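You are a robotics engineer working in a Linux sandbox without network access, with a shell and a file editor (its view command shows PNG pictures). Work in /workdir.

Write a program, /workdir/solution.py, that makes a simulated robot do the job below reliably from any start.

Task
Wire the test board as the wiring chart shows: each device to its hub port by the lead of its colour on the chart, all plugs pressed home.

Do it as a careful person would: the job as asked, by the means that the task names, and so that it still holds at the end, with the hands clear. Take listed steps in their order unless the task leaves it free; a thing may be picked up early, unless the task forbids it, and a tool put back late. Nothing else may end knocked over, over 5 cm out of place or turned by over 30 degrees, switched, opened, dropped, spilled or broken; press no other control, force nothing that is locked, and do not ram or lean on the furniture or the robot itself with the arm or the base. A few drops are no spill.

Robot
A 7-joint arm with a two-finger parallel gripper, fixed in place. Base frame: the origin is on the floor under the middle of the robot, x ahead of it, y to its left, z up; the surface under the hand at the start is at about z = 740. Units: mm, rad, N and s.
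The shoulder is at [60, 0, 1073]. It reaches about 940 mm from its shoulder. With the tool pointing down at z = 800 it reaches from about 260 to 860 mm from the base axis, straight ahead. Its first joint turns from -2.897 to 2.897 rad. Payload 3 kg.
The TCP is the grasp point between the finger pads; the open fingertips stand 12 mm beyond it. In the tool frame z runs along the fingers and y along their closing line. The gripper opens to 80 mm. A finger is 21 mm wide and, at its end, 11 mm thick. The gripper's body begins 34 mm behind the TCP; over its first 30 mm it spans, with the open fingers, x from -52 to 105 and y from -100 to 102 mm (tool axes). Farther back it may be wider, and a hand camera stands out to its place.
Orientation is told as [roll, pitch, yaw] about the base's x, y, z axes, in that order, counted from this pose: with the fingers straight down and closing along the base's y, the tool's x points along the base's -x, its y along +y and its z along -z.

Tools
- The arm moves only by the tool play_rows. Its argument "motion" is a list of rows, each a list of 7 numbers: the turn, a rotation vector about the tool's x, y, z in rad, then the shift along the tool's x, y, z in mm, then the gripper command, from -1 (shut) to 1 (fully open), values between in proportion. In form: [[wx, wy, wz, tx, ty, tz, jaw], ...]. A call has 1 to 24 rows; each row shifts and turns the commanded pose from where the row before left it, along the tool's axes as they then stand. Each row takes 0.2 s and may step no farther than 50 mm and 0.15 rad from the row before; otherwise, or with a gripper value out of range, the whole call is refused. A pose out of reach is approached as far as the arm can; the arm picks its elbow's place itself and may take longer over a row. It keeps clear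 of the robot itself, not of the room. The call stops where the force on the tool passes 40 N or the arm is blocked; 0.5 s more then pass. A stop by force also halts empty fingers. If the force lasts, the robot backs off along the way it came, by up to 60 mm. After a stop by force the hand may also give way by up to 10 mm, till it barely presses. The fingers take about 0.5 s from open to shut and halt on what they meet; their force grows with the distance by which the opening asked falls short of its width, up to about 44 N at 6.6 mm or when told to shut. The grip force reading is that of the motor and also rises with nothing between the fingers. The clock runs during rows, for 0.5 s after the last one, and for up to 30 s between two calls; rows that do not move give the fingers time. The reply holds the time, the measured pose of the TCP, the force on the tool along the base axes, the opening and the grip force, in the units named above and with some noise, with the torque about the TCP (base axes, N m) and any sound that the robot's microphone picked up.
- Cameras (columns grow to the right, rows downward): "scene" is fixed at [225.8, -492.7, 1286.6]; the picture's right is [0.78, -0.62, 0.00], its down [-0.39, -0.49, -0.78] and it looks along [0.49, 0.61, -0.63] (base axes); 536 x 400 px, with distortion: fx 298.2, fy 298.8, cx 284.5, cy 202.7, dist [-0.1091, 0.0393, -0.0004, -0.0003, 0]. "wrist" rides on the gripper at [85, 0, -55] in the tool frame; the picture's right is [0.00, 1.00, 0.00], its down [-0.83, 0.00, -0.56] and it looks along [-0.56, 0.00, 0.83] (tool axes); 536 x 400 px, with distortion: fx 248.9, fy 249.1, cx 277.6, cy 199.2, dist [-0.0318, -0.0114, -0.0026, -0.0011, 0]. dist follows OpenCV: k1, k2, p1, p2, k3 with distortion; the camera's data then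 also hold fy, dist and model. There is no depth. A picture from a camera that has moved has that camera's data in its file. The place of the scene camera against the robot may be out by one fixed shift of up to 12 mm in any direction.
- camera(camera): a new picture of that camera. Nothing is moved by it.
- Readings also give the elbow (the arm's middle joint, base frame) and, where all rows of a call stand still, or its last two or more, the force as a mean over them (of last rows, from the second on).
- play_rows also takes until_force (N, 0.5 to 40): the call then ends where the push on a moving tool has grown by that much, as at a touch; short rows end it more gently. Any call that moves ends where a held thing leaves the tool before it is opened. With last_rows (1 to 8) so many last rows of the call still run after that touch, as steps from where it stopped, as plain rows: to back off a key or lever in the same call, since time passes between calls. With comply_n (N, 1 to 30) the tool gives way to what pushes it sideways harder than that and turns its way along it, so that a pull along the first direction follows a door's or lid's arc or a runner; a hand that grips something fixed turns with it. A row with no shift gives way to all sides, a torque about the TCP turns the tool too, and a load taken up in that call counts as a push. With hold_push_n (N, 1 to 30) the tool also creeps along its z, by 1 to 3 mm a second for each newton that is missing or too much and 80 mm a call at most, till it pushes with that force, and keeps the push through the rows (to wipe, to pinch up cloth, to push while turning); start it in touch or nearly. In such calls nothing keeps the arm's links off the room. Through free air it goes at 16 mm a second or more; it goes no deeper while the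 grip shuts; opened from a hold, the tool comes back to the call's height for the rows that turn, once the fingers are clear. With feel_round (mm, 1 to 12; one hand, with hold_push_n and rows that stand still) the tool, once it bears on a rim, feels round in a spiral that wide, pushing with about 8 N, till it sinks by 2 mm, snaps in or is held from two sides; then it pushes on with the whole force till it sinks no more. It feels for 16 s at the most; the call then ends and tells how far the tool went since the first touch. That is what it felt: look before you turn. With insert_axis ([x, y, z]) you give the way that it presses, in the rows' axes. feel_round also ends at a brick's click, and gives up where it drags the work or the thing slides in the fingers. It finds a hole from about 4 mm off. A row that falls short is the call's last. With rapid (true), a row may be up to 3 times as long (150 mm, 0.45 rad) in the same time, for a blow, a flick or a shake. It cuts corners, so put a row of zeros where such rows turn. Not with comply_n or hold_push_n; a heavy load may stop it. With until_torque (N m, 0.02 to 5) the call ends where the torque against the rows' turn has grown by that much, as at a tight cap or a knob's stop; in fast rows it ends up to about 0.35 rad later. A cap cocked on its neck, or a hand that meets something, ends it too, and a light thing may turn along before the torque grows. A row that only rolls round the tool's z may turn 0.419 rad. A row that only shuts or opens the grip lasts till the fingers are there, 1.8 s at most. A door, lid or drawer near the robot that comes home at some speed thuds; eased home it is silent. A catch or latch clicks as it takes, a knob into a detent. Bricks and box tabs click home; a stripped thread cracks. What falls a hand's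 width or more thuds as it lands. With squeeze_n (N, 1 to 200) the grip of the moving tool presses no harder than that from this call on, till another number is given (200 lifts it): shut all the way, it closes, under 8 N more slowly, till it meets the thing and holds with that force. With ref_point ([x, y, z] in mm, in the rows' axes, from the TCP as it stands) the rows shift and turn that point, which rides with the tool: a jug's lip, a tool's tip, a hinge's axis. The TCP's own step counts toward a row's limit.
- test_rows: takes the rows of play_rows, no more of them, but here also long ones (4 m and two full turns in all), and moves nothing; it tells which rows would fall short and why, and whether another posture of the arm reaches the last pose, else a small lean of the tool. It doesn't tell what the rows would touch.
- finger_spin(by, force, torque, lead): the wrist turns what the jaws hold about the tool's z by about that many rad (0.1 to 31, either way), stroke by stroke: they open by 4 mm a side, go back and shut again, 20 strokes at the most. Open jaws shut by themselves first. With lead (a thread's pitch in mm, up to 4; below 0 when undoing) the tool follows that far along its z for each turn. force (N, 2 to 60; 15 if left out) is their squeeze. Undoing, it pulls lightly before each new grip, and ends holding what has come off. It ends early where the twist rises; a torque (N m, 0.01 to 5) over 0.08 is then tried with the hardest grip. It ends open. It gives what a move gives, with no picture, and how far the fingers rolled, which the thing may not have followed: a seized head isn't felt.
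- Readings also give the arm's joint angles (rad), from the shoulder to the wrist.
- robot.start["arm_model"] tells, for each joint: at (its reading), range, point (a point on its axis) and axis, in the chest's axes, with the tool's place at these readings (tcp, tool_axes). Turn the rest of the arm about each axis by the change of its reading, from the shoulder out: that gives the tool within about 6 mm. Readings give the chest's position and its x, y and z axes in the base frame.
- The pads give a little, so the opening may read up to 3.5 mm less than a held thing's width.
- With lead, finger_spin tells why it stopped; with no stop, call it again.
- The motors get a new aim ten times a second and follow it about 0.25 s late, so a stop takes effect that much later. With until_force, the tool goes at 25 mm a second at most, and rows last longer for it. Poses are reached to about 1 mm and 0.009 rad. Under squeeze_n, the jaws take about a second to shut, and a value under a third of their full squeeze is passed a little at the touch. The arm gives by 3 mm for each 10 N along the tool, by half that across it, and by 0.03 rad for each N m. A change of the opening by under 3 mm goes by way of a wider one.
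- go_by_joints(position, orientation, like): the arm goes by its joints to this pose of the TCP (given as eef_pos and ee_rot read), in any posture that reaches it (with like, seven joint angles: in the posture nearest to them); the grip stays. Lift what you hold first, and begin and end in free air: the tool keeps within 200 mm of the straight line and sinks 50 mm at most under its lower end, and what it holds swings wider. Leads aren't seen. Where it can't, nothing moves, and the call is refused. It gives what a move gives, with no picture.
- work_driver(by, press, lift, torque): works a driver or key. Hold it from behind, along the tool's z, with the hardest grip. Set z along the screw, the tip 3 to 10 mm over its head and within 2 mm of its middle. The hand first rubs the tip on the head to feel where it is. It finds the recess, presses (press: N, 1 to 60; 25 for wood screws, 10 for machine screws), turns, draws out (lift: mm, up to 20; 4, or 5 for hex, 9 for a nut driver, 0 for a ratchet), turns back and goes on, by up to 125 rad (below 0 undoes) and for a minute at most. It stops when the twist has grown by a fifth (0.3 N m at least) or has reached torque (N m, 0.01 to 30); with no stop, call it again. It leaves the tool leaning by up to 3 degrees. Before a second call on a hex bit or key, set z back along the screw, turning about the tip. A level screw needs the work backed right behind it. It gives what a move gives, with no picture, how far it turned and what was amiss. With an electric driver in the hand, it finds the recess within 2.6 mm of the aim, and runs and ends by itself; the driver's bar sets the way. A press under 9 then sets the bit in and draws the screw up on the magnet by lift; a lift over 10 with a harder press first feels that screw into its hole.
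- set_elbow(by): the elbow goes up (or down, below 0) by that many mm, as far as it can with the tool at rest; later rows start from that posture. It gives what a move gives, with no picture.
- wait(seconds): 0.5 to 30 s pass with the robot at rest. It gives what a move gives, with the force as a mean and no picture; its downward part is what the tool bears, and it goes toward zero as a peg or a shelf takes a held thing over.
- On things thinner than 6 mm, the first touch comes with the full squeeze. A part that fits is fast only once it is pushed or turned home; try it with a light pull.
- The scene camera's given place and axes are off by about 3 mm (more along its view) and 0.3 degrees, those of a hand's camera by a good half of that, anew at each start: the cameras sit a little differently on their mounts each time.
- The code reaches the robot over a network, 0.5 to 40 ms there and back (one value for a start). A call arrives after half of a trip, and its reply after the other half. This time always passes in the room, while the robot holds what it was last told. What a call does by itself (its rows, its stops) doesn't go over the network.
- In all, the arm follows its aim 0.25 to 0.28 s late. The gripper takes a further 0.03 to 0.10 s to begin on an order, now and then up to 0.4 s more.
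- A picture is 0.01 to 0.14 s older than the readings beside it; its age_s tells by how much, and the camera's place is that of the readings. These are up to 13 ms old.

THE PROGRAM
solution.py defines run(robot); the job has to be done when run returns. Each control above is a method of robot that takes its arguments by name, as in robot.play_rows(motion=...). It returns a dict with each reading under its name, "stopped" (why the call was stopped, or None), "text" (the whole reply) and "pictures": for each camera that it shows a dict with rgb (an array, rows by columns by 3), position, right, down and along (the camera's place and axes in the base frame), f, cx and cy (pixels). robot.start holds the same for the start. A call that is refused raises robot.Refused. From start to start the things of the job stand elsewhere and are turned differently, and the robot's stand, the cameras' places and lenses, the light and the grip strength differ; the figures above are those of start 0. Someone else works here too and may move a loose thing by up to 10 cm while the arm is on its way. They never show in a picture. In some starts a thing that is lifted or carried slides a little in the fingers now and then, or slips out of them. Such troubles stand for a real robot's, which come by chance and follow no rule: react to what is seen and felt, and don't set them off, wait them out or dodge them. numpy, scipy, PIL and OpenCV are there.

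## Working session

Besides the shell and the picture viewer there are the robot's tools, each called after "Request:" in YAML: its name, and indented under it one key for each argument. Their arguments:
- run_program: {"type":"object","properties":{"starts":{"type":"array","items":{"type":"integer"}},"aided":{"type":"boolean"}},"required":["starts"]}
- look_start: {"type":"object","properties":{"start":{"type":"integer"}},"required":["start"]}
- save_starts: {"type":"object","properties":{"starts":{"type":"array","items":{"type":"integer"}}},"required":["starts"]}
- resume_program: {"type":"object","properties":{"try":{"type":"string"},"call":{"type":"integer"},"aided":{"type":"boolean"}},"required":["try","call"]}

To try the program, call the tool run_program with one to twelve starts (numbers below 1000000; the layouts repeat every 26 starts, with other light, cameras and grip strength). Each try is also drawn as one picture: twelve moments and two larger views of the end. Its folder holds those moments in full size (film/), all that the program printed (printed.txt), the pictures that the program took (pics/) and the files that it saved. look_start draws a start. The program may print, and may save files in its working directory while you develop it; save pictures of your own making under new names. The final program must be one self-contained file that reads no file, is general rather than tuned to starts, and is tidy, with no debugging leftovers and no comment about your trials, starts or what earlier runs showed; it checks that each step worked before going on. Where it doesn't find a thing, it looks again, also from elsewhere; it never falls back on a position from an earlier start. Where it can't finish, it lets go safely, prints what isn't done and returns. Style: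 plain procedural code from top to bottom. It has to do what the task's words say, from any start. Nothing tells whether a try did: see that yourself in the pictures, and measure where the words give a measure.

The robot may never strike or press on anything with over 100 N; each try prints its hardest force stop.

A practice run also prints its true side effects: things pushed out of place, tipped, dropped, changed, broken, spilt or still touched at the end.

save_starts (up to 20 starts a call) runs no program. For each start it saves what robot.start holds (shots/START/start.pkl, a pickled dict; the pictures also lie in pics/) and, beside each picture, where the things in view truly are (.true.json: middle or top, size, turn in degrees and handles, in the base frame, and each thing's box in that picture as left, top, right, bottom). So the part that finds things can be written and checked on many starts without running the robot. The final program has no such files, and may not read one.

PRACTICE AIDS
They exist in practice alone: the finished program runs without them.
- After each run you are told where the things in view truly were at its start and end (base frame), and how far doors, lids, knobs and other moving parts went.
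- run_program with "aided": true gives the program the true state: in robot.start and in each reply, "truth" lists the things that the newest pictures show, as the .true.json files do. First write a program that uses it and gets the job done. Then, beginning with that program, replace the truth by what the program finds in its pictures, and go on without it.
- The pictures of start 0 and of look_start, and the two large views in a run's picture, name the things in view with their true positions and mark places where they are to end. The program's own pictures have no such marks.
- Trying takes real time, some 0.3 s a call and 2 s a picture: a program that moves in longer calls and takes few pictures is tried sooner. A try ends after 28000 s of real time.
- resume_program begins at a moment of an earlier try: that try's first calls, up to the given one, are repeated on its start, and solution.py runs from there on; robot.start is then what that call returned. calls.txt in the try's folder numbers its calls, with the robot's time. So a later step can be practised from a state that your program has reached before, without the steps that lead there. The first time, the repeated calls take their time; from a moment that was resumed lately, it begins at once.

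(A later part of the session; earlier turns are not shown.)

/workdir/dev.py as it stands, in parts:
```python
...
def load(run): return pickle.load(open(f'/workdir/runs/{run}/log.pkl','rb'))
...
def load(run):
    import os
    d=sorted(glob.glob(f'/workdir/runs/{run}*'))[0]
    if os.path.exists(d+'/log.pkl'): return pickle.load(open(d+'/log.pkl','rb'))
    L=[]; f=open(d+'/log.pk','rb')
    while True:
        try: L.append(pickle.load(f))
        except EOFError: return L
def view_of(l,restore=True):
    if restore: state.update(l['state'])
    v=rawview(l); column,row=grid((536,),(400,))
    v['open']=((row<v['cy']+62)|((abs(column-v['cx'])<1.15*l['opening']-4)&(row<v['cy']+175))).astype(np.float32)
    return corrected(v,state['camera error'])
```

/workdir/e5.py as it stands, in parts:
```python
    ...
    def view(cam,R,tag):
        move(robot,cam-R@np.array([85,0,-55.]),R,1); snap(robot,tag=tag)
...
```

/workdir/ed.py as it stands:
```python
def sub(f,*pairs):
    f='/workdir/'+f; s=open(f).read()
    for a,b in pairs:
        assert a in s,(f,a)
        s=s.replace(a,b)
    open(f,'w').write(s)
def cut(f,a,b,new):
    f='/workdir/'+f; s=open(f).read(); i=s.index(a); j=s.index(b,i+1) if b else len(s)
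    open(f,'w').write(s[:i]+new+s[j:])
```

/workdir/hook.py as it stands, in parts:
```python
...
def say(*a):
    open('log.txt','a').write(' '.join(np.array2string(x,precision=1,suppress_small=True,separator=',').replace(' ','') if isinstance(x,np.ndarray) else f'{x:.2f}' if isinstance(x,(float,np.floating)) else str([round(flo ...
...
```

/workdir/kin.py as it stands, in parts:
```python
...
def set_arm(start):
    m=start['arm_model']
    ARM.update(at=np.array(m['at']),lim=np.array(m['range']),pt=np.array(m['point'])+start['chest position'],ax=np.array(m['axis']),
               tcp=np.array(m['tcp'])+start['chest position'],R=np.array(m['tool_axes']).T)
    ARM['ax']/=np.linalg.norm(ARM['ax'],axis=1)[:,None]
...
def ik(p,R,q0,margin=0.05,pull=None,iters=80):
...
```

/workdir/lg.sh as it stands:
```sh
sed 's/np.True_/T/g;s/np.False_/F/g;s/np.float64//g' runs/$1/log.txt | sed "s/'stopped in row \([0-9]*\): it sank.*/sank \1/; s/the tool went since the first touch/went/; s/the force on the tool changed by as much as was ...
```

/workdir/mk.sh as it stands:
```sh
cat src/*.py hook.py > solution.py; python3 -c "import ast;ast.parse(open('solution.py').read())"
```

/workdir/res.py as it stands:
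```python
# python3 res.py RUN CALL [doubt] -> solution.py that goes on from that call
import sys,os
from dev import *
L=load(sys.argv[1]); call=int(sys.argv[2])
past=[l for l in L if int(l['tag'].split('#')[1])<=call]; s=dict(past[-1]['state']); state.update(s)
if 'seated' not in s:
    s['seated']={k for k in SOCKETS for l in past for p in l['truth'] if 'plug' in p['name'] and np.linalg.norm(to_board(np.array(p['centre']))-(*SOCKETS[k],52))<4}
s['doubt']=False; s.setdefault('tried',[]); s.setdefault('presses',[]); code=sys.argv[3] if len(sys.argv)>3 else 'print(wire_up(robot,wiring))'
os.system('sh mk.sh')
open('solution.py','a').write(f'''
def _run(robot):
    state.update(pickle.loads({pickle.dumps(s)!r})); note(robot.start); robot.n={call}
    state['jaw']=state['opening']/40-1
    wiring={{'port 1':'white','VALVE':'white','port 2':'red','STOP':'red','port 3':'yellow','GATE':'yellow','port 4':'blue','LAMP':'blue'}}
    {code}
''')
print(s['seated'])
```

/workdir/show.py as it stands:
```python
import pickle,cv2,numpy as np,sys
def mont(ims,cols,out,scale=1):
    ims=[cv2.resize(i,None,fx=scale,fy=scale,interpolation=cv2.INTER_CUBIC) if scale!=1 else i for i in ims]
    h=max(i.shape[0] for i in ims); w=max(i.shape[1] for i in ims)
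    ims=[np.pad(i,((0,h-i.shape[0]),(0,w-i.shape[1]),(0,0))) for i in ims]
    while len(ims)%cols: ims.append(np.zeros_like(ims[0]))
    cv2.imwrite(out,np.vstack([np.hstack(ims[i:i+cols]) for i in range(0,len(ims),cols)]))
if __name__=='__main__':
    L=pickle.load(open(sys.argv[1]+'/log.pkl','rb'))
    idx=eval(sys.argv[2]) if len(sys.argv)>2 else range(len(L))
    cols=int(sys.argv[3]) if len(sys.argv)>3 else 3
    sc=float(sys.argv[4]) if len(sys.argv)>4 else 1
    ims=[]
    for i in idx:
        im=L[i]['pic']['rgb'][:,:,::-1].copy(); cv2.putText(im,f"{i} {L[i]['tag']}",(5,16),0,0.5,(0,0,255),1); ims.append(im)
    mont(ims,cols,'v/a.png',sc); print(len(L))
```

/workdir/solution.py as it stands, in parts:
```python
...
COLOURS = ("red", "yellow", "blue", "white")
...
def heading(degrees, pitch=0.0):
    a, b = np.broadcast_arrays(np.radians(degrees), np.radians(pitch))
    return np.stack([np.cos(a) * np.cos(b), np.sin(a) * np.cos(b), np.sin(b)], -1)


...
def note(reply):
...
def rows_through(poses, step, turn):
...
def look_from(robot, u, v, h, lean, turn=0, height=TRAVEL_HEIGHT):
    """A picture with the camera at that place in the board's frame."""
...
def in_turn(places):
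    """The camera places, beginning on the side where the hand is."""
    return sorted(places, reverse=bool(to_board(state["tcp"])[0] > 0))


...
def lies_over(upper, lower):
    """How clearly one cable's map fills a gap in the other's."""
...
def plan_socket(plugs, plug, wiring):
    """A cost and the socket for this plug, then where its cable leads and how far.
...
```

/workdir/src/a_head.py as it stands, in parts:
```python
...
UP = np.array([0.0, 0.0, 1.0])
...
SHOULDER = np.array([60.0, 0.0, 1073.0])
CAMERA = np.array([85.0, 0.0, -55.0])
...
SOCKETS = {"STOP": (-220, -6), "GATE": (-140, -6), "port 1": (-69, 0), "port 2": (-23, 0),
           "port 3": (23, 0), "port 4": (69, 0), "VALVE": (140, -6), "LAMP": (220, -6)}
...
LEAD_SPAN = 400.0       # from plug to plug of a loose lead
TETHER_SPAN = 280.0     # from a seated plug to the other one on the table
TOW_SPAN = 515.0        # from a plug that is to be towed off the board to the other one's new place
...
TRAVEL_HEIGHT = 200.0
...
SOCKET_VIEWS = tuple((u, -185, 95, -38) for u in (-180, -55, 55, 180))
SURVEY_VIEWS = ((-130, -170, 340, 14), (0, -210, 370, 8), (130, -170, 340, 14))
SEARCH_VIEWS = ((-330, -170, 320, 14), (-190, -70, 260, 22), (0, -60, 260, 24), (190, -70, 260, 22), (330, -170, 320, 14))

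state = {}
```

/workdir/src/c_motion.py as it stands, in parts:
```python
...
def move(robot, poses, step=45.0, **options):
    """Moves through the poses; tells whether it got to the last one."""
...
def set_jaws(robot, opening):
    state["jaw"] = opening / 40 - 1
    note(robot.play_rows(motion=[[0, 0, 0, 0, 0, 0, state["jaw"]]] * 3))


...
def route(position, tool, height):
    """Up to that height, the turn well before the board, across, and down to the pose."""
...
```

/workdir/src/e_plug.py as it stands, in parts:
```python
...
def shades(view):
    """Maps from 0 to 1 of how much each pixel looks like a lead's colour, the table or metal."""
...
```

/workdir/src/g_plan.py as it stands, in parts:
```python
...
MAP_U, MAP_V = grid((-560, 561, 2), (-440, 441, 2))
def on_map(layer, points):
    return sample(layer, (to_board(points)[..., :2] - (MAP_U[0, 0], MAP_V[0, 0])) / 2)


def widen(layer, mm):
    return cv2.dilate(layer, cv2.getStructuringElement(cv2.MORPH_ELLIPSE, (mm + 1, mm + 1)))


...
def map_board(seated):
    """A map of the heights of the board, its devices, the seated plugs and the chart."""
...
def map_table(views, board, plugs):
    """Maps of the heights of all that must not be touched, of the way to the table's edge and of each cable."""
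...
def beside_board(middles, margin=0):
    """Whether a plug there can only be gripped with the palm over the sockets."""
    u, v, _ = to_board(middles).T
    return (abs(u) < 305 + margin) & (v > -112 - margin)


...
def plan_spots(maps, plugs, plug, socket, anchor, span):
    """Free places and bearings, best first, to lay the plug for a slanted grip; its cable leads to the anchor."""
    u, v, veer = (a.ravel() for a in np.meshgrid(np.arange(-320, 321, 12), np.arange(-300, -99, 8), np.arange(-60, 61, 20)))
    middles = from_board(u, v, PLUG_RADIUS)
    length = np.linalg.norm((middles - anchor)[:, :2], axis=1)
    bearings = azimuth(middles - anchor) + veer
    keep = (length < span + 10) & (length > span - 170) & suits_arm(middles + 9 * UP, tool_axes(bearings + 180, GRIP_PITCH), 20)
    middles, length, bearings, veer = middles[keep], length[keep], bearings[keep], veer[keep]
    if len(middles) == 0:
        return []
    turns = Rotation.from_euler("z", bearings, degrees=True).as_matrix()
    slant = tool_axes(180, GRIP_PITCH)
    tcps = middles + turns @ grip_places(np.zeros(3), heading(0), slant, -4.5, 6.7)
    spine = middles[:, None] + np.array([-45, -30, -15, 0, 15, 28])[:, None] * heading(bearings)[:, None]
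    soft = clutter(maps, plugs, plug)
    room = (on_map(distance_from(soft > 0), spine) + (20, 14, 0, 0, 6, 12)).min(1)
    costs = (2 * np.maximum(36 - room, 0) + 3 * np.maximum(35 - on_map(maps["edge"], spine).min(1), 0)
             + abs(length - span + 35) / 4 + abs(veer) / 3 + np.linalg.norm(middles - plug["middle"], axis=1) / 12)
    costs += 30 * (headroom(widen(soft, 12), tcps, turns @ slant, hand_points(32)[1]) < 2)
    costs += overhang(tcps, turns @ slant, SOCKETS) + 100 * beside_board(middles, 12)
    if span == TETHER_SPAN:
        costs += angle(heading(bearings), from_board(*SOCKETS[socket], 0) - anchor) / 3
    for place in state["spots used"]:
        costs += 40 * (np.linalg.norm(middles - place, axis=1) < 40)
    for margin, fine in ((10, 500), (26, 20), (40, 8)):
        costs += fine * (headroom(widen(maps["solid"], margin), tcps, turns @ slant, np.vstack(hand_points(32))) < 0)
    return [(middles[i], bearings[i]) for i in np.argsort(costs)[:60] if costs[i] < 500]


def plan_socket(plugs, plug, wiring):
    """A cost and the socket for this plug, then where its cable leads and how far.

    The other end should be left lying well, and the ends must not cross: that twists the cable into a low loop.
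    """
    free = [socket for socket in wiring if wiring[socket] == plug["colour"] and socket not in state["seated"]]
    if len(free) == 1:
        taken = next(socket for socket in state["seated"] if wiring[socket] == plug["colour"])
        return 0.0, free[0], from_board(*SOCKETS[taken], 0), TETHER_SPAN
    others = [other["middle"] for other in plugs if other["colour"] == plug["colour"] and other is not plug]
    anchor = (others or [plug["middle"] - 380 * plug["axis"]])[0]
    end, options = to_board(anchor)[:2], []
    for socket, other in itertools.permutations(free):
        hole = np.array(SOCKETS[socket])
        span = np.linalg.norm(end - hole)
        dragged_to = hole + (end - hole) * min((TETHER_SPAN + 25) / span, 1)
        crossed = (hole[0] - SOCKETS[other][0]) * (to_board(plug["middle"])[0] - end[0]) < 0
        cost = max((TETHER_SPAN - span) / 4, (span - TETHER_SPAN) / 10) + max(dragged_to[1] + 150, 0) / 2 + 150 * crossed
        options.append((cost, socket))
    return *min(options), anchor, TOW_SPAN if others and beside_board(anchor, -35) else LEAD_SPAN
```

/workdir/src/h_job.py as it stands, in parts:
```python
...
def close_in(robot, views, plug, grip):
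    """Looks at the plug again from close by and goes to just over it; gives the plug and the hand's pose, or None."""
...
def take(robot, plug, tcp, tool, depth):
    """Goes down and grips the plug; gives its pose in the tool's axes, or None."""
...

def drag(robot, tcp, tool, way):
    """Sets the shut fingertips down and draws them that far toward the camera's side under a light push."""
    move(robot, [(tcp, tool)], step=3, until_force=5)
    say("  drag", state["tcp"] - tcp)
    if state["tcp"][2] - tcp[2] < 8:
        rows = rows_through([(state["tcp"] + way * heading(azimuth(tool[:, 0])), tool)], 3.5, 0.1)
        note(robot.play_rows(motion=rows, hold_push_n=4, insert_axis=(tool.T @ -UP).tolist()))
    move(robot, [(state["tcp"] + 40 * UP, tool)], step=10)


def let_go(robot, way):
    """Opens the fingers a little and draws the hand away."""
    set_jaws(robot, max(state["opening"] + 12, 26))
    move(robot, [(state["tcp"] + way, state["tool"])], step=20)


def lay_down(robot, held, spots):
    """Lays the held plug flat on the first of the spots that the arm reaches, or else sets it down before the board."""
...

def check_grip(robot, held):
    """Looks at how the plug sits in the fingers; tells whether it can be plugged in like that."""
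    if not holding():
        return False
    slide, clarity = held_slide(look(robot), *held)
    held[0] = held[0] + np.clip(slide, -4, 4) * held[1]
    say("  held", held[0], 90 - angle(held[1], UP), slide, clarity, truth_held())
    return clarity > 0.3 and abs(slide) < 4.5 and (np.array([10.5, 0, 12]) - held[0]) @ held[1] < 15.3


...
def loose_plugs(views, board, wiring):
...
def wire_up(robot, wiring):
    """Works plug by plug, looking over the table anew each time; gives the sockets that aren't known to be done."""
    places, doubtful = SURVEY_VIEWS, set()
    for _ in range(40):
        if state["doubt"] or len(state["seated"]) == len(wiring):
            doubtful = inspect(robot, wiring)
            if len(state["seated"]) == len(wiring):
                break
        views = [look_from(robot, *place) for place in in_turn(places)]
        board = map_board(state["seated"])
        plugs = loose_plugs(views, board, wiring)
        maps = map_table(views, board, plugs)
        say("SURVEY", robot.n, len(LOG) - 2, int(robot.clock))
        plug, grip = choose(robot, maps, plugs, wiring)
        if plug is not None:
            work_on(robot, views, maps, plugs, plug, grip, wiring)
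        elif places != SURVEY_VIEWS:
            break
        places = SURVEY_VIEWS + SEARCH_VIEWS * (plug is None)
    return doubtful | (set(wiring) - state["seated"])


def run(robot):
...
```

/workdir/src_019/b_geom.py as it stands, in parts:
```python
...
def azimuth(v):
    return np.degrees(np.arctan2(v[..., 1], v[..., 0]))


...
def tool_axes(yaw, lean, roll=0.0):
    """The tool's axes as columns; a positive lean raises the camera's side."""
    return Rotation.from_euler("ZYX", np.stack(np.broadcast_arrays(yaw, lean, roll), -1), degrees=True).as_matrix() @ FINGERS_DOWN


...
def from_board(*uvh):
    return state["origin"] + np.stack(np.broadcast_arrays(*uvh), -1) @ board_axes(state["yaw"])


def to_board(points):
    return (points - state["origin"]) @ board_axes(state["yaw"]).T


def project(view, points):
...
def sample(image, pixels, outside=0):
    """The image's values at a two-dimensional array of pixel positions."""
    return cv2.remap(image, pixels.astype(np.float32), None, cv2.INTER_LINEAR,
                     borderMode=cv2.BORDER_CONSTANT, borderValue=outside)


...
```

View /workdir/v/a.png

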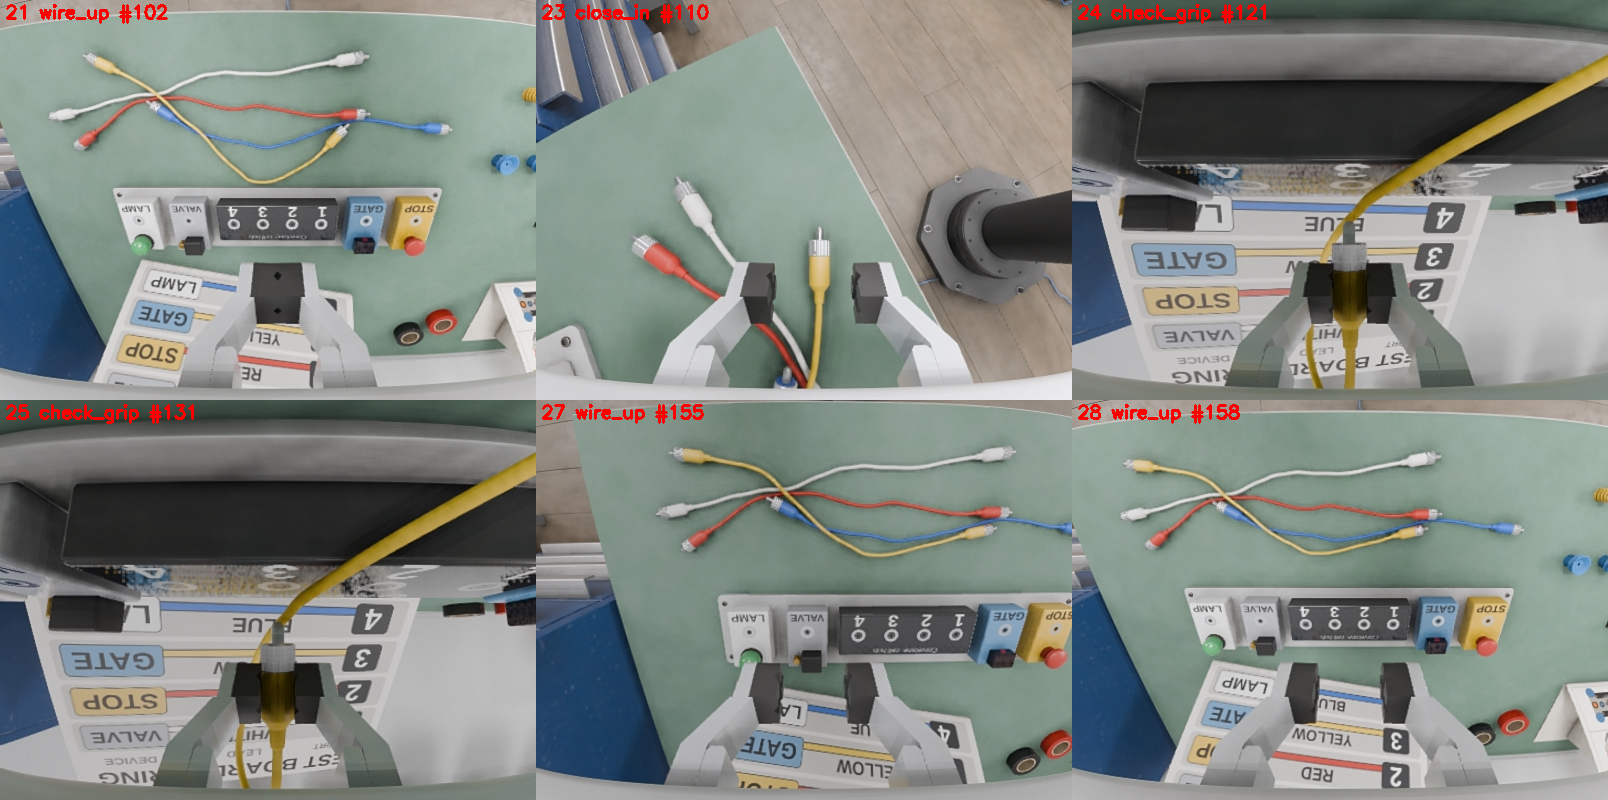

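```bash
cd /workdir && cat > t_views.py <<'E'
import sys
from dev import *
import kin
V=((-130,-185,350,15),(0,-215,380,12),(130,-185,350,15),(-300,-200,320,8),(-170,-300,300,12),(-120,-130,300,0),(0,-310,300,12),(120,-130,300,0),(170,-300,300,12),(300,-200,320,8),(-130,-170,340,14),(0,-210,370,8),(130,-170,340,14))
kin.set_arm(pickle.load(open('shots/0/start.pkl','rb')))
for d in sorted(glob.glob('runs/02[24]*')):
    L=load(d[5:]); state.update(L[-1]['state']); out=[]
    for u,v,h,lean in V:
        tool=tool_axes(state['yaw'],lean); p=from_board(u,v,h)-tool@CAMERA; b=np.radians(azimuth(p-SHOULDER))
        q=kin.ik(p,tool,[b,0.1,0,2.0,0,1.0,b-np.radians(state['yaw'])])
        out.append('--' if q is None else f"{q[3]:.1f}/{q[5]:.1f}")
    i=[i for i,l in enumerate(L) if l['tag'].startswith('wire_up')][:3]; views=[view_of(L[k]) for k in i]
    m=map_table(views,map_board(set()),[]); e=[MAP_V[:,0][np.argmax(m['edge'][:,k]>0)] for k in (180,280,380)]
    print(d[9:],state['origin'].round(),round(state['yaw']),e,*out)
E
python3 t_views.py
```

```text
start1 [466. 551. 740.] 45 [np.float64(-282.0), np.float64(-282.0), np.float64(-282.0)] 1.7/1.3 1.9/1.3 1.9/1.3 1.4/1.2 2.1/1.1 1.7/1.0 2.4/1.0 1.8/1.0 2.4/1.0 1.9/1.1 1.6/1.3 2.0/1.2 1.8/1.3
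start17 [573. 516. 740.] 45 [np.float64(-282.0), np.float64(-282.0), np.float64(-282.0)] 1.6/1.4 1.8/1.3 1.6/1.4 1.5/1.2 2.1/1.1 1.6/1.1 2.2/1.1 1.6/1.1 2.1/1.1 1.5/1.2 1.5/1.4 1.8/1.2 1.5/1.4
start2 [502. 516. 740.] 45 [np.float64(-282.0), np.float64(-282.0), np.float64(-282.0)] 1.7/1.3 2.0/1.3 1.8/1.3 1.6/1.2 2.2/1.0 1.7/1.0 2.4/1.0 1.8/1.0 2.3/1.0 1.8/1.1 1.7/1.3 2.0/1.2 1.8/1.3
start4 [467. 552. 740.] 45 [np.float64(-282.0), np.float64(-282.0), np.float64(-282.0)] 1.7/1.3 1.9/1.3 1.9/1.3 1.4/1.3 2.1/1.1 1.7/1.0 2.4/1.0 1.8/1.0 2.3/1.0 1.9/1.1 1.6/1.3 2.0/1.2 1.8/1.3
start6 [537. 622. 740.] 45 [np.float64(-280.0), np.float64(-280.0), np.float64(-280.0)] 1.1/1.6 1.5/1.4 1.4/1.5 0.6/1.6 1.8/1.2 1.1/1.3 2.0/1.1 1.3/1.2 2.0/1.1 1.4/1.3 1.0/1.6 1.5/1.3 1.3/1.5
start7 [396. 622. 740.] 45 [np.float64(-282.0), np.float64(-282.0), np.float64(-282.0)] 1.5/1.4 1.8/1.3 1.8/1.3 1.0/1.4 1.9/1.1 1.5/1.1 2.3/1.0 1.8/1.0 2.4/1.0 2.0/1.1 1.4/1.4 1.9/1.2 1.8/1.3
start10 [608. 552. 740.] 45 [np.float64(-282.0), np.float64(-282.0), np.float64(-280.0)] 1.3/1.5 1.5/1.4 1.3/1.5 1.2/1.4 1.9/1.1 1.2/1.2 2.0/1.1 1.3/1.2 1.9/1.1 1.2/1.4 1.2/1.5 1.6/1.3 1.2/1.5
start11 [608. 552. 740.] 45 [np.float64(-282.0), np.float64(-282.0), np.float64(-280.0)] 1.3/1.5 1.5/1.4 1.3/1.5 1.2/1.4 1.9/1.1 1.2/1.2 2.0/1.1 1.3/1.2 1.9/1.1 1.2/1.4 1.2/1.5 1.6/1.3 1.2/1.5
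start12 [396. 622. 740.] 45 [np.float64(-282.0), np.float64(-282.0), np.float64(-282.0)] 1.5/1.4 1.8/1.3 1.8/1.3 1.0/1.4 1.9/1.1 1.5/1.1 2.3/1.0 1.8/1.0 2.4/1.0 2.0/1.1 1.4/1.4 1.9/1.2 1.8/1.3
start3 [467. 622. 740.] 45 [np.float64(-282.0), np.float64(-282.0), np.float64(-282.0)] 1.3/1.5 1.7/1.4 1.6/1.4 0.9/1.5 1.8/1.1 1.3/1.2 2.2/1.1 1.6/1.0 2.2/1.1 1.7/1.2 1.2/1.5 1.7/1.3 1.6/1.4
start4 [467. 552. 739.] 45 [np.float64(-282.0), np.float64(-282.0), np.float64(-282.0)] 1.7/1.3 1.9/1.3 1.9/1.3 1.4/1.3 2.1/1.1 1.7/1.0 2.4/1.0 1.8/1.0 2.3/1.0 1.9/1.1 1.6/1.3 2.0/1.2 1.8/1.3
start5 [538. 551. 740.] 45 [np.float64(-282.0), np.float64(-282.0), np.float64(-282.0)] 1.5/1.4 1.8/1.3 1.6/1.4 1.3/1.3 2.0/1.1 1.5/1.1 2.2/1.1 1.6/1.1 2.1/1.1 1.6/1.2 1.5/1.4 1.8/1.2 1.6/1.4
start8 [431. 587. 740.] 45 [np.float64(-282.0), np.float64(-282.0), np.float64(-282.0)] 1.6/1.4 1.9/1.3 1.9/1.3 1.3/1.3 2.0/1.1 1.6/1.1 2.3/1.0 1.8/1.0 2.4/1.0 2.0/1.1 1.5/1.4 1.9/1.2 1.8/1.3
start9 [537. 551. 740.] 45 [np.float64(-282.0), np.float64(-282.0), np.float64(-280.0)] 1.5/1.4 1.8/1.3 1.6/1.4 1.3/1.3 2.0/1.1 1.5/1.1 2.2/1.1 1.6/1.1 2.1/1.1 1.6/1.2 1.5/1.4 1.8/1.2 1.6/1.4
```

```bash
cd /workdir && cat ed.py && cp -r src src_024 && python3 - <<'E'
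from ed import *
sub('src/a_head.py','''SURVEY_VIEWS = ((-130, -170, 340, 14), (0, -210, 370, 8), (130, -170, 340, 14))
SEARCH_VIEWS = ((-330, -170, 320, 14), (-190, -70, 260, 22), (0, -60, 260, 24), (190, -70, 260, 22), (330, -170, 320, 14))''',
'''SURVEY_VIEWS = ((-130, -185, 350, 15), (0, -215, 380, 12), (130, -185, 350, 15))
SEARCH_VIEWS = ((-300, -200, 320, 8), (-170, -300, 300, 12), (-110, -130, 300, 0), (10, -310, 300, 12),
                (110, -130, 300, 0), (170, -300, 300, 12), (300, -200, 320, 8))''')
sub('src/g_plan.py','np.arange(-300, -99, 8)','np.arange(-268, -99, 8)')
sub('src/g_plan.py','''    costs = (2 * np.maximum(36 - room, 0) + 3 * np.maximum(35 - on_map(maps["edge"], spine).min(1), 0)
''','''    inside = on_map(maps["edge"], spine).min(1)
    costs = (2 * np.maximum(36 - room, 0) + 3 * np.maximum(35 - inside, 0) + 500 * (inside < 10)
''')
sub('src/g_plan.py','''        dragged_to = hole + (end - hole) * min((TETHER_SPAN + 25) / span, 1)
        crossed = (hole[0] - SOCKETS[other][0]) * (to_board(plug["middle"])[0] - end[0]) < 0
        cost = max((TETHER_SPAN - span) / 4, (span - TETHER_SPAN) / 10) + max(dragged_to[1] + 150, 0) / 2 + 150 * crossed
        options.append((cost, socket))
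    return *min(options), anchor, TOW_SPAN if others and beside_board(anchor, -35) else LEAD_SPAN''',
'''        _, left_at = hole + (end - hole) * min((TETHER_SPAN + 25) / span, 1.05)
        crossed = (hole[0] - SOCKETS[other][0]) * (to_board(plug["middle"])[0] - end[0]) < 0
        cost = max((TETHER_SPAN - span) / 4, (span - TETHER_SPAN) / 10) + max(left_at / 2 + 75, -3 * left_at - 795, 0)
        options.append((cost + 150 * crossed, socket))
    room_to_tow = np.hypot(abs(end[0]) + 316, end[1] + 236) > np.linalg.norm(plug["middle"] - anchor) + 60
    return *min(options), anchor, TOW_SPAN if others and room_to_tow and beside_board(anchor, -35) else LEAD_SPAN''')
sub('src/h_job.py','''def check_grip(robot, held):''','''def draw_back(robot, views, maps, socket, colour):
    """Draws a lead that hangs from the socket over the table's edge back by its cable; tells whether it saw one."""
    hole, points = from_board(*SOCKETS[socket], 14), from_board(MAP_U, MAP_V, 14)
    points = points[(abs(maps["edge"] - 45) < 12) & (widen(maps["solid"], 56) == 0) & (MAP_V < -100)
                    & (np.linalg.norm(points - hole, axis=2) < 340)]
    if len(points) == 0:
        return False
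    sightings = sum(sample(shades(view)[colour] * view["open"], project(view, points[None]))[0] > 0.6 for view in views)
    say("DRAW", robot.n, colour, sightings.sum(), (sightings > 1).sum())
    if sightings.sum() < 40:
        return False
    place = np.median(np.repeat(points, sightings, 0), 0)
    tool = tool_axes(azimuth(hole - place), 0)
    aside = np.sqrt(max(np.sum((place - hole) ** 2) - 150 ** 2, 0))
    goal = min((SOCKETS[socket][0] + side * aside for side in (-1, 1)), key=lambda u: abs(u - to_board(place)[0]) + 2 * abs(u))
    say("  draw", to_board(place), goal)
    set_jaws(robot, 70)
    if move(robot, route(place + 60 * UP, tool, TRAVEL_HEIGHT)) and move(robot, [(place, tool)], step=10, until_force=8):
        set_jaws(robot, 0)
        say("  cable", state["opening"])
        move(robot, [(place + 15 * UP, tool), (from_board(goal, -150, 25), tool)], step=15, until_force=6)
    let_go(robot, 70 * UP)
    return True


def check_grip(robot, held):''')
sub('src/h_job.py','''        elif places != SURVEY_VIEWS:
            break
''','''        elif places != SURVEY_VIEWS:
            unfinished = {wiring[socket] for socket in wiring if socket not in state["seated"]}
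            if not any(draw_back(robot, views, maps, socket, wiring[socket])
                       for socket in sorted(state["seated"]) if wiring[socket] in unfinished):
                break
''')
E
python3 res.py 024_start10 796; grep -n "^79[0-9]\|^ *79[0-9]" runs/024_start10/calls.txt | cut -c1-120 | head; tail -3 runs/024_start10/calls.txt | cut -c1-200
```

```text
def sub(f,*pairs):
    f='/workdir/'+f; s=open(f).read()
    for a,b in pairs:
        assert a in s,(f,a)
        s=s.replace(a,b)
    open(f,'w').write(s)
def cut(f,a,b,new):
    f='/workdir/'+f; s=open(f).read(); i=s.index(a); j=s.index(b,i+1) if b else len(s)
    open(f,'w').write(s[:i]+new+s[j:])
{'GATE', 'VALVE', 'port 4', 'STOP', 'port 2', 'port 1', 'LAMP'}
790:790 1187.0 s play_rows
791:791 1188.4 s play_rows
792:792 1189.4 s wait
793:793 1189.5 s camera
794:794 1190.7 s play_rows
795:795 1192.0 s play_rows
796:796 1193.8 s go_by_joints
797:797 1194.8 s play_rows
798:798 1195.8 s wait
799:799 1195.8 s camera
834 1228.1 s camera
835 1233.5 s play_rows
836 1235.0 s go_by_jointsTraceback (most recent call last):
  File "<stdin>", line 2, in <module>
  File "/workdir/ed.py", line 3, in sub
    for a,b in pairs:
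        ^^^
ValueError: too many values to unpack (expected 2)
```

```bash
cd /workdir && sed -i 's/^def sub(f,\*pairs):/def sub(f,*pairs):\n    if isinstance(pairs[0],str): pairs=[pairs]/' ed.py && python3 - <<'E'
from ed import *
sub('src/a_head.py','''SURVEY_VIEWS = ((-130, -170, 340, 14), (0, -210, 370, 8), (130, -170, 340, 14))
SEARCH_VIEWS = ((-330, -170, 320, 14), (-190, -70, 260, 22), (0, -60, 260, 24), (190, -70, 260, 22), (330, -170, 320, 14))''',
'''SURVEY_VIEWS = ((-130, -185, 350, 15), (0, -215, 380, 12), (130, -185, 350, 15))
SEARCH_VIEWS = ((-300, -200, 320, 8), (-170, -300, 300, 12), (-110, -130, 300, 0), (10, -310, 300, 12),
                (110, -130, 300, 0), (170, -300, 300, 12), (300, -200, 320, 8))''')
sub('src/g_plan.py','np.arange(-300, -99, 8)','np.arange(-268, -99, 8)')
sub('src/g_plan.py','''    costs = (2 * np.maximum(36 - room, 0) + 3 * np.maximum(35 - on_map(maps["edge"], spine).min(1), 0)
''','''    inside = on_map(maps["edge"], spine).min(1)
    costs = (2 * np.maximum(36 - room, 0) + 3 * np.maximum(35 - inside, 0) + 500 * (inside < 10)
''')
sub('src/g_plan.py','''        dragged_to = hole + (end - hole) * min((TETHER_SPAN + 25) / span, 1)
        crossed = (hole[0] - SOCKETS[other][0]) * (to_board(plug["middle"])[0] - end[0]) < 0
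        cost = max((TETHER_SPAN - span) / 4, (span - TETHER_SPAN) / 10) + max(dragged_to[1] + 150, 0) / 2 + 150 * crossed
        options.append((cost, socket))
    return *min(options), anchor, TOW_SPAN if others and beside_board(anchor, -35) else LEAD_SPAN''',
'''        _, left_at = hole + (end - hole) * min((TETHER_SPAN + 25) / span, 1.05)
        crossed = (hole[0] - SOCKETS[other][0]) * (to_board(plug["middle"])[0] - end[0]) < 0
        cost = max((TETHER_SPAN - span) / 4, (span - TETHER_SPAN) / 10) + max((left_at + 150) / 2, -3 * (left_at + 265), 0)
        options.append((cost + 150 * crossed, socket))
    room_to_tow = np.hypot(abs(end[0]) + 316, end[1] + 236) > np.linalg.norm(plug["middle"] - anchor) + 60
    return *min(options), anchor, TOW_SPAN if others and room_to_tow and beside_board(anchor, -35) else LEAD_SPAN''')
sub('src/h_job.py','''def check_grip(robot, held):''','''def draw_back(robot, views, maps, socket, colour):
    """Draws a lead that hangs from the socket over the table's edge back by its cable; tells whether it saw one."""
    hole, points = from_board(*SOCKETS[socket], 14), from_board(MAP_U, MAP_V, 14)
    points = points[(abs(maps["edge"] - 45) < 12) & (widen(maps["solid"], 56) == 0) & (MAP_V < -100)
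                    & (np.linalg.norm(points - hole, axis=2) < 340)]
    if len(points) == 0:
        return False
    sightings = sum(sample(shades(view)[colour] * view["open"], project(view, points[None]))[0] > 0.6 for view in views)
    say("DRAW", robot.n, colour, sightings.sum(), (sightings > 1).sum())
    if sightings.sum() < 40:
        return False
    place = np.median(np.repeat(points, sightings, 0), 0)
    tool = tool_axes(azimuth(hole - place), 0)
    aside = np.sqrt(max(np.sum((place - hole) ** 2) - 150 ** 2, 0))
    goal = min((SOCKETS[socket][0] + side * aside for side in (-1, 1)), key=lambda u: abs(u - to_board(place)[0]) + 2 * abs(u))
    say("  draw", to_board(place), goal)
    set_jaws(robot, 70)
    if move(robot, route(place + 60 * UP, tool, TRAVEL_HEIGHT)) and move(robot, [(place, tool)], step=10, until_force=8):
        set_jaws(robot, 0)
        say("  cable", state["opening"])
        move(robot, [(place + 15 * UP, tool), (from_board(goal, -150, 25), tool)], step=15, until_force=6)
    let_go(robot, 70 * UP)
    return True


def check_grip(robot, held):''')
sub('src/h_job.py','''        elif places != SURVEY_VIEWS:
            break
''','''        elif places != SURVEY_VIEWS:
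            unfinished = {wiring[socket] for socket in wiring if socket not in state["seated"]}
            if not any(draw_back(robot, views, maps, socket, wiring[socket])
                       for socket in sorted(state["seated"]) if wiring[socket] in unfinished):
                break
''')
E
python3 res.py 024_start10 796
```

```text
{'VALVE', 'GATE', 'port 1', 'STOP', 'LAMP', 'port 4', 'port 2'}
```

Request:
resume_program:
  try: "024_start10"
  call: 796
  aided: true

```text
start 10: the program ran to its end; ended at 2196 s after 794 calls; force stops 4, the hardest at 40 N; side effects: none; picture: runs/025_start10/film.png
truly, at the start (base frame, mm): red lead middle [609.0, 408.0, 743.0]; red plug middle [424.0, 492.0, 747.0], turned 71.0 degrees; red plug middle [787.0, 308.0, 747.0], turned 59.0 degrees; yellow lead middle [577.0, 428.0, 744.0]; yellow plug middle [458.0, 590.0, 747.0], turned 45.0 degrees; yellow plug middle [711.0, 280.0, 747.0], turned 55.0 degrees; white lead middle [393.0, 463.0, 743.0]; white plug middle [274.0, 627.0, 747.0], turned 36.0 degrees; white plug middle [513.0, 298.0, 747.0], turned 36.0 degrees; blue lead middle [521.0, 421.0, 743.0]; blue plug middle [380.0, 568.0, 747.0], turned 45.0 degrees; blue plug middle [662.0, 274.0, 747.0], turned 44.0 degrees
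truly, at the end (base frame, mm): red lead middle [548.0, 609.0, 801.0]; red plug middle [449.0, 702.0, 793.0], turned 156.0 degrees; red plug middle [665.0, 590.0, 755.0], turned 32.0 degrees; yellow lead middle [614.0, 304.0, 759.0]; yellow plug middle [594.0, 485.0, 749.0], turned 81.0 degrees; white lead middle [611.0, 454.0, 775.0]; white plug middle [703.0, 524.0, 778.0], turned 94.0 degrees; white plug middle [692.0, 497.0, 782.0], turned -71.0 degrees; blue lead middle [683.0, 448.0, 799.0]; blue plug middle [657.0, 504.0, 793.0], turned 115.0 degrees; blue plug middle [760.0, 392.0, 792.0], turned -112.0 degrees; wiring chart middle [861.0, 630.0, 873.0], turned -51.0 degrees; suction cup middle [293.0, 733.0, 753.0], turned 45.0 degrees; buffer sleeve middle [212.0, 672.0, 752.0], turned 45.0 degrees
{'port 3'}
```

```bash
cd /workdir && sh lg.sh 025_start10 | grep -v "  plug" | cut -c1-170 | head -60; python3 -c "
from dev import *
L=load('025_start10')
for i,l in list(enumerate(L))[:60]:
    state.update(l['state'])
    print(i,l['tag'],[(p['name'][0],to_board(np.array(p['centre'])).round().astype(int).tolist()) for p in l['truth'] if p['name'].endswith('plug')]) if i in (0,12,13,22,23,30,40) else 0
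"
```

```text
SURVEY 805 1 1193
TAKE 806 yellow [37.2,-57.2,7.4] -> aside -53 0 65 [-1.1,-28.,-0.]
  close 0.89 [0.5,1.5,0.] 3.41 err[0.7, 1.4, -1.5] tilt85
   # 812 play_rows ["stopped in row 3: TOUCH"] [-0.1, 0.2, 1.6] [0.71, 0.866, 0.047, 1.745, 0.162, 0.04, -0.255]
  drag [1.4,0.2,16.]
SURVEY 824 5 1217
TAKE 825 yellow [37.4,-56.6,7.4] -> aside 15 0 65 [-0.4,-28.,-0.]
  close 0.86 [0.4,1.6,0.] 2.97 err[1.2, 1.8, -1.5] tilt85
   # 832 play_rows ["stopped in row 2: TOUCH"] [0.0, -0.6, 0.8] [0.679, 0.866, 0.068, 1.749, 0.056, 0.042, -0.171]
  drag [1.,-0.9,15.8]
SURVEY 844 9 1242
TAKE 845 yellow [36.6,-56.8,7.4] -> aside 86 0 65 [0.7,-28.,0.]
  close 0.85 [0.6,1.5,0.] 3.51 err[0.7, 2.1, -1.5] tilt85
   # 852 play_rows ["stopped in row 3: TOUCH"] [-1.1, 0.2, 1.1] [0.654, 0.866, 0.096, 1.756, 0.042, 0.035, -0.209]
  drag [-0.9,-0.4,15.4]
SURVEY 864 13 1267
TAKE 865 yellow [36.8,-56.8,7.4] -> aside 155 0 65 [-0.5,-28.,0.]
  close 0.88 [0.7,1.6,0.] 4.25 err[0.9, 2.1, -1.5] tilt85
   # 871 play_rows ["stopped in row 3: TOUCH"] [-0.1, 0.6, 1.8] [0.667, 0.867, 0.084, 1.747, 0.04, 0.042, -0.19]
  drag [-0.2,1.3,16.1]
SURVEY 883 17 1291
TAKE 884 yellow [36.4,-56.7,7.4] -> aside 225 0 65 [-0.1,-28.,0.]
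  close 0.87 [0.8,1.,0.] 3.67 err[0.8, 1.8, -1.5] tilt85
   # 892 play_rows ["stopped in row 3: TOUCH"] [0.2, 0.0, 1.2] [0.654, 0.866, 0.091, 1.754, 0.017, 0.037, -0.168]
  drag [-0.5,-0.8,15.1]
SURVEY 904 21 1318
TAKE 905 yellow [37.4,-56.8,7.4] -> aside 295 0 65 [-0.4,-28.,0.]
  close 0.85 [0.,1.4,0.] 2.95 err[0.7, 1.5, -1.5] tilt85
   # 913 play_rows ["stopped in row 3: TOUCH"] [0.1, 0.6, 0.6] [0.67, 0.866, 0.073, 1.751, 0.016, 0.038, -0.145]
  drag [0.4,-0.,15.7]
SURVEY 925 25 1344
TAKE 926 yellow [37.9,-56.8,7.4] -> aside 366 0 65 [-0.7,-28.,0.]
  close 0.86 [-0.4,2.,0.] 5.02 err[0.6, 1.8, -1.5] tilt85
   # 934 play_rows ["stopped in row 3: TOUCH"] [-1.4, -1.2, 3.1] [0.635, 0.867, 0.112, 1.754, 0.005, 0.037, -0.187]
  drag [-0.6,-0.8,15.1]
SURVEY 946 29 1369
TAKE 947 yellow [37.,-56.7,7.4] -> aside 437 0 65 [-1.4,-28.,-0.]
  close 0.89 [0.7,1.3,0.] 4.28 err[1.1, 1.8, -1.5] tilt85
   # 954 play_rows ["stopped in row 3: TOUCH"] [-2.9, -0.4, 2.8] [0.654, 0.867, 0.091, 1.749, 0.012, 0.045, -0.155]
  drag [-0.2,-0.1,15.9]
SURVEY 966 33 1395
TAKE 967 yellow [36.,-56.7,7.4] -> aside 505 0 65 [-0.4,-28.,-0.]
  close 0.87 [1.1,0.5,0.] 3.41 err[0.9, 1.7, -1.5] tilt85
   # 974 play_rows ["stopped in row 2: TOUCH"] [-2.4, -0.9, 1.9] [0.658, 0.867, 0.086, 1.749, 0.016, 0.04, -0.161]
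  drag [0.9,-0.5,15.7]
SURVEY 986 37 1421
TAKE 987 yellow [36.4,-56.5,7.4] -> aside 575 0 65 [0.4,-28.,0.]
  close 0.89 [0.7,0.4,0.] 2.40 err[0.9, 1.4, -1.5] tilt85
   # 994 play_rows ["stopped in row 3: TOUCH"] [0.3, 0.9, 0.9] [0.677, 0.866, 0.073, 1.754, 0.079, 0.031, -0.197]
  drag [0.4,-0.8,15.4]
SURVEY 1006 41 1447
TAKE 1007 yellow [36.7,-56.8,7.4] -> aside 647 0 65 [-1.2,-28.,0.]
  close 0.89 [0.7,0.8,0.] 3.56 err[0.8, 1.3, -1.5] tilt85
   # 1014 play_rows ["stopped in row 2: TOUCH"] [-0.8, -1.2, 0.5] [0.675, 0.864, 0.07, 1.754, 0.033, 0.042, -0.148]
  drag [-0.9,-1.,14.8]
SURVEY 1026 45 1472
TAKE 1027 yellow [37.1,-56.7,7.4] -> aside 715 0 65 [-0.2,-28.,0.]
  close 0.83 [1.,0.8,0.] 0.40 err[1.5, 1.1, -1.5] tilt85
   # 1033 play_rows ["stopped in row 2: TOUCH"] [0.5, 0.0, 0.3] [0.733, 0.864, 0.014, 1.751, 0.065, 0.035, -0.098]
  drag [-0.6,1.3,16.2]
0 wire_up #799 [('r', [-219, -6, 53]), ('r', [13, 67, 15]), ('y', [37, -57, 9]), ('y', [248, -316, -57]), ('w', [87, 47, 38]), ('w', [97, 18, 43]), ('b', [68, 1, 53]), ('b', [220, -6, 52])]
12 wire_up #858 [('r', [-219, -6, 53]), ('r', [13, 67, 15]), ('y', [37, -57, 9]), ('y', [248, -316, -57]), ('w', [87, 47, 38]), ('w', [97, 18, 43]), ('b', [68, 1, 53]), ('b', [220, -6, 52])]
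13 wire_up #861 [('r', [-219, -6, 53]), ('r', [13, 67, 15]), ('y', [37, -57, 9]), ('y', [248, -316, -57]), ('w', [87, 47, 38]), ('w', [97, 18, 43]), ('b', [68, 1, 53]), ('b', [220, -6, 52])]
22 wire_up #904 [('r', [-219, -6, 53]), ('r', [13, 67, 15]), ('y', [37, -57, 9]), ('y', [248, -316, -57]), ('w', [87, 47, 38]), ('w', [97, 18, 43]), ('b', [68, 1, 53]), ('b', [220, -6, 52])]
23 close_in #909 [('r', [-219, -6, 53]), ('r', [13, 67, 15]), ('y', [37, -57, 9]), ('y', [248, -316, -57]), ('w', [87, 47, 38]), ('w', [97, 18, 43]), ('b', [68, 1, 53]), ('b', [220, -6, 52])]
30 wire_up #946 [('r', [-219, -6, 53]), ('r', [13, 67, 15]), ('y', [37, -57, 9]), ('y', [248, -316, -57]), ('w', [87, 47, 38]), ('w', [97, 18, 43]), ('b', [68, 1, 53]), ('b', [220, -6, 52])]
40 wire_up #1000 [('r', [-219, -6, 53]), ('r', [13, 67, 15]), ('y', [37, -57, 9]), ('y', [248, -316, -57]), ('w', [87, 47, 38]), ('w', [97, 18, 43]), ('b', [68, 1, 53]), ('b', [220, -6, 52])]
```

```bash
cd /workdir && python3 - <<'E'
from ed import *
cut('src/h_job.py','def drag(robot','def let_go(','''def drag(robot, tcp, tool, way):
    """Sets the shut fingertips down and draws them that far toward the camera's side under a light push."""
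    forward = heading(azimuth(tool[:, 0]))
    for shift in (0, 2, 4):
        move(robot, [(tcp + shift * forward, tool)], step=3, until_force=5)
        say("  drag", state["tcp"] - tcp)
        if state["tcp"][2] - tcp[2] < 8:
            rows = rows_through([(state["tcp"] + way * forward, tool)], 3.5, 0.1)
            note(robot.play_rows(motion=rows, hold_push_n=4, insert_axis=(tool.T @ -UP).tolist()))
            break
        move(robot, [(state["tcp"] + 3 * UP + 2 * forward, tool)])
    move(robot, [(state["tcp"] + 40 * UP, tool)], step=10)


''')
E
sh mk.sh; cat >> solution.py <<'E'
_work=work_on; DONE=[]
def work_on(robot, views, maps, plugs, plug, grip, wiring):
    _, socket, anchor, span = plan_socket(plugs, plug, wiring)
    if span==TETHER_SPAN and "way" not in grip and len(DONE)<1:
        aim = close_in(robot, views, plug, grip); held = aim and take(robot, *aim, grip["depth"])
        if held is not None:
            DONE.append(1); u=to_board(anchor)[0]
            lay_down(robot, held, [(from_board(0.8*u,-318,7.4), state["yaw"]+180+d) for d in (40,-40,60,-60,0)]); say("PROBE laid"); return
    _work(robot, views, maps, plugs, plug, grip, wiring)
_wire=wire_up
def wire_up(robot,wiring):
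    c={3:'white',11:'white'}.get(0,None)
    views = [look_from(robot, *place) for place in in_turn(SURVEY_VIEWS)]
    board = map_board(state["seated"]); plugs = loose_plugs(views, board, wiring); maps = map_table(views, board, plugs)
    ok=[c for c in ('white','red','blue','yellow') if all(not beside_board(p['middle'],10) for p in plugs if p['colour']==c) and not any(lies_over(maps['cables'][o],maps['cables'][c])>0.35 for o in COLOURS if o!=c)]
    c=(ok or ['white'])[0]; say('PROBE',c)
    return _wire(robot,{k:v for k,v in wiring.items() if v==c})
E
```

```text
(no output)
```

Request:
run_program:
  starts: [3,11,12]
  aided: true

```text
start 3: the program ran to its end; ended at 1525 s after 1030 calls; force stops 0; side effects: none; picture: runs/026_start3/film.png
truly, at the start (base frame, mm): red lead middle [347.0, 492.0, 743.0]; red plug middle [204.0, 637.0, 747.0], turned 45.0 degrees; red plug middle [492.0, 348.0, 747.0], turned 45.0 degrees; yellow lead middle [445.0, 503.0, 743.0]; yellow plug middle [301.0, 647.0, 747.0], turned 45.0 degrees; yellow plug middle [588.0, 358.0, 747.0], turned 45.0 degrees; white lead middle [292.0, 445.0, 743.0]; white plug middle [152.0, 593.0, 747.0], turned 43.0 degrees; white plug middle [432.0, 297.0, 747.0], turned 43.0 degrees; blue lead middle [313.0, 580.0, 743.0]; blue plug middle [176.0, 732.0, 747.0], turned 42.0 degrees; blue plug middle [449.0, 429.0, 747.0], turned 42.0 degrees
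truly, at the end (base frame, mm): red lead middle [348.0, 493.0, 743.0]; red plug middle [204.0, 636.0, 747.0], turned 48.0 degrees; red plug middle [492.0, 348.0, 747.0], turned 45.0 degrees; yellow lead middle [445.0, 503.0, 743.0]; yellow plug middle [301.0, 647.0, 747.0], turned 45.0 degrees; yellow plug middle [588.0, 358.0, 747.0], turned 45.0 degrees; white lead middle [445.0, 447.0, 810.0]; white plug middle [342.0, 312.0, 717.0], turned 162.0 degrees; white plug middle [562.0, 519.0, 792.0], turned -112.0 degrees; blue lead middle [313.0, 580.0, 743.0]; blue plug middle [176.0, 732.0, 747.0], turned 42.0 degrees; blue plug middle [449.0, 429.0, 747.0], turned 42.0 degrees
Not done: no plug is known to sit home in port 1

start 11: the program ran to its end; ended at 1461 s after 1006 calls; force stops 0; side effects: none; picture: runs/026_start11/film.png
truly, at the start (base frame, mm): red lead middle [546.0, 396.0, 743.0]; red plug middle [398.0, 536.0, 747.0], turned 47.0 degrees; red plug middle [694.0, 256.0, 747.0], turned 47.0 degrees; yellow lead middle [567.0, 497.0, 743.0]; yellow plug middle [421.0, 639.0, 747.0], turned 46.0 degrees; yellow plug middle [713.0, 354.0, 747.0], turned 46.0 degrees; white lead middle [402.0, 400.0, 743.0]; white plug middle [260.0, 547.0, 747.0], turned 44.0 degrees; white plug middle [543.0, 254.0, 747.0], turned 44.0 degrees; blue lead middle [429.0, 529.0, 743.0]; blue plug middle [277.0, 665.0, 747.0], turned 48.0 degrees; blue plug middle [581.0, 394.0, 747.0], turned 48.0 degrees
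truly, at the end (base frame, mm): red lead middle [546.0, 396.0, 743.0]; red plug middle [398.0, 536.0, 747.0], turned 47.0 degrees; red plug middle [694.0, 256.0, 747.0], turned 47.0 degrees; yellow lead middle [567.0, 497.0, 743.0]; yellow plug middle [421.0, 639.0, 747.0], turned 46.0 degrees; yellow plug middle [713.0, 354.0, 747.0], turned 46.0 degrees; white lead middle [578.0, 386.0, 810.0]; white plug middle [461.0, 263.0, 717.0], turned 157.0 degrees; white plug middle [703.0, 448.0, 792.0], turned -112.0 degrees; blue lead middle [429.0, 529.0, 743.0]; blue plug middle [277.0, 665.0, 747.0], turned 48.0 degrees; blue plug middle [581.0, 394.0, 747.0], turned 48.0 degrees; suction cup middle [293.0, 733.0, 753.0], turned 45.0 degrees; buffer sleeve middle [212.0, 672.0, 752.0], turned 45.0 degrees; suction cup middle [248.0, 777.0, 753.0], turned 45.0 degrees; buffer sleeve middle [170.0, 714.0, 752.0], turned 45.0 degrees
Not done: no plug is known to sit home in port 1

start 12: the program ran to its end; ended at 1427 s after 1004 calls; force stops 0; side effects: none; picture: runs/026_start12/film.png
truly, at the start (base frame, mm): red lead middle [255.0, 509.0, 744.0]; red plug middle [108.0, 650.0, 747.0], turned 47.0 degrees; red plug middle [404.0, 370.0, 748.0], turned 43.0 degrees; yellow lead middle [319.0, 579.0, 743.0]; yellow plug middle [181.0, 728.0, 747.0], turned 43.0 degrees; yellow plug middle [457.0, 429.0, 747.0], turned 43.0 degrees; white lead middle [175.0, 524.0, 743.0]; white plug middle [30.0, 667.0, 747.0], turned 45.0 degrees; white plug middle [320.0, 381.0, 747.0], turned 45.0 degrees; blue lead middle [329.0, 455.0, 743.0]; blue plug middle [220.0, 627.0, 747.0], turned 32.0 degrees; blue plug middle [438.0, 283.0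, 747.0], turned 32.0 degrees
truly, at the end (base frame, mm): red lead middle [255.0, 511.0, 744.0]; red plug middle [107.0, 650.0, 747.0], turned 46.0 degrees; red plug middle [403.0, 371.0, 748.0], turned 43.0 degrees; yellow lead middle [319.0, 579.0, 743.0]; yellow plug middle [181.0, 728.0, 747.0], turned 43.0 degrees; yellow plug middle [457.0, 429.0, 747.0], turned 43.0 degrees; white lead middle [373.0, 449.0, 811.0]; white plug middle [268.0, 316.0, 718.0], turned 161.0 degrees; white plug middle [491.0, 519.0, 792.0], turned -112.0 degrees; blue lead middle [329.0, 455.0, 743.0]; blue plug middle [220.0, 627.0, 747.0], turned 32.0 degrees; blue plug middle [438.0, 283.0, 747.0], turned 32.0 degrees
Not done: no plug is known to sit home in port 1
```

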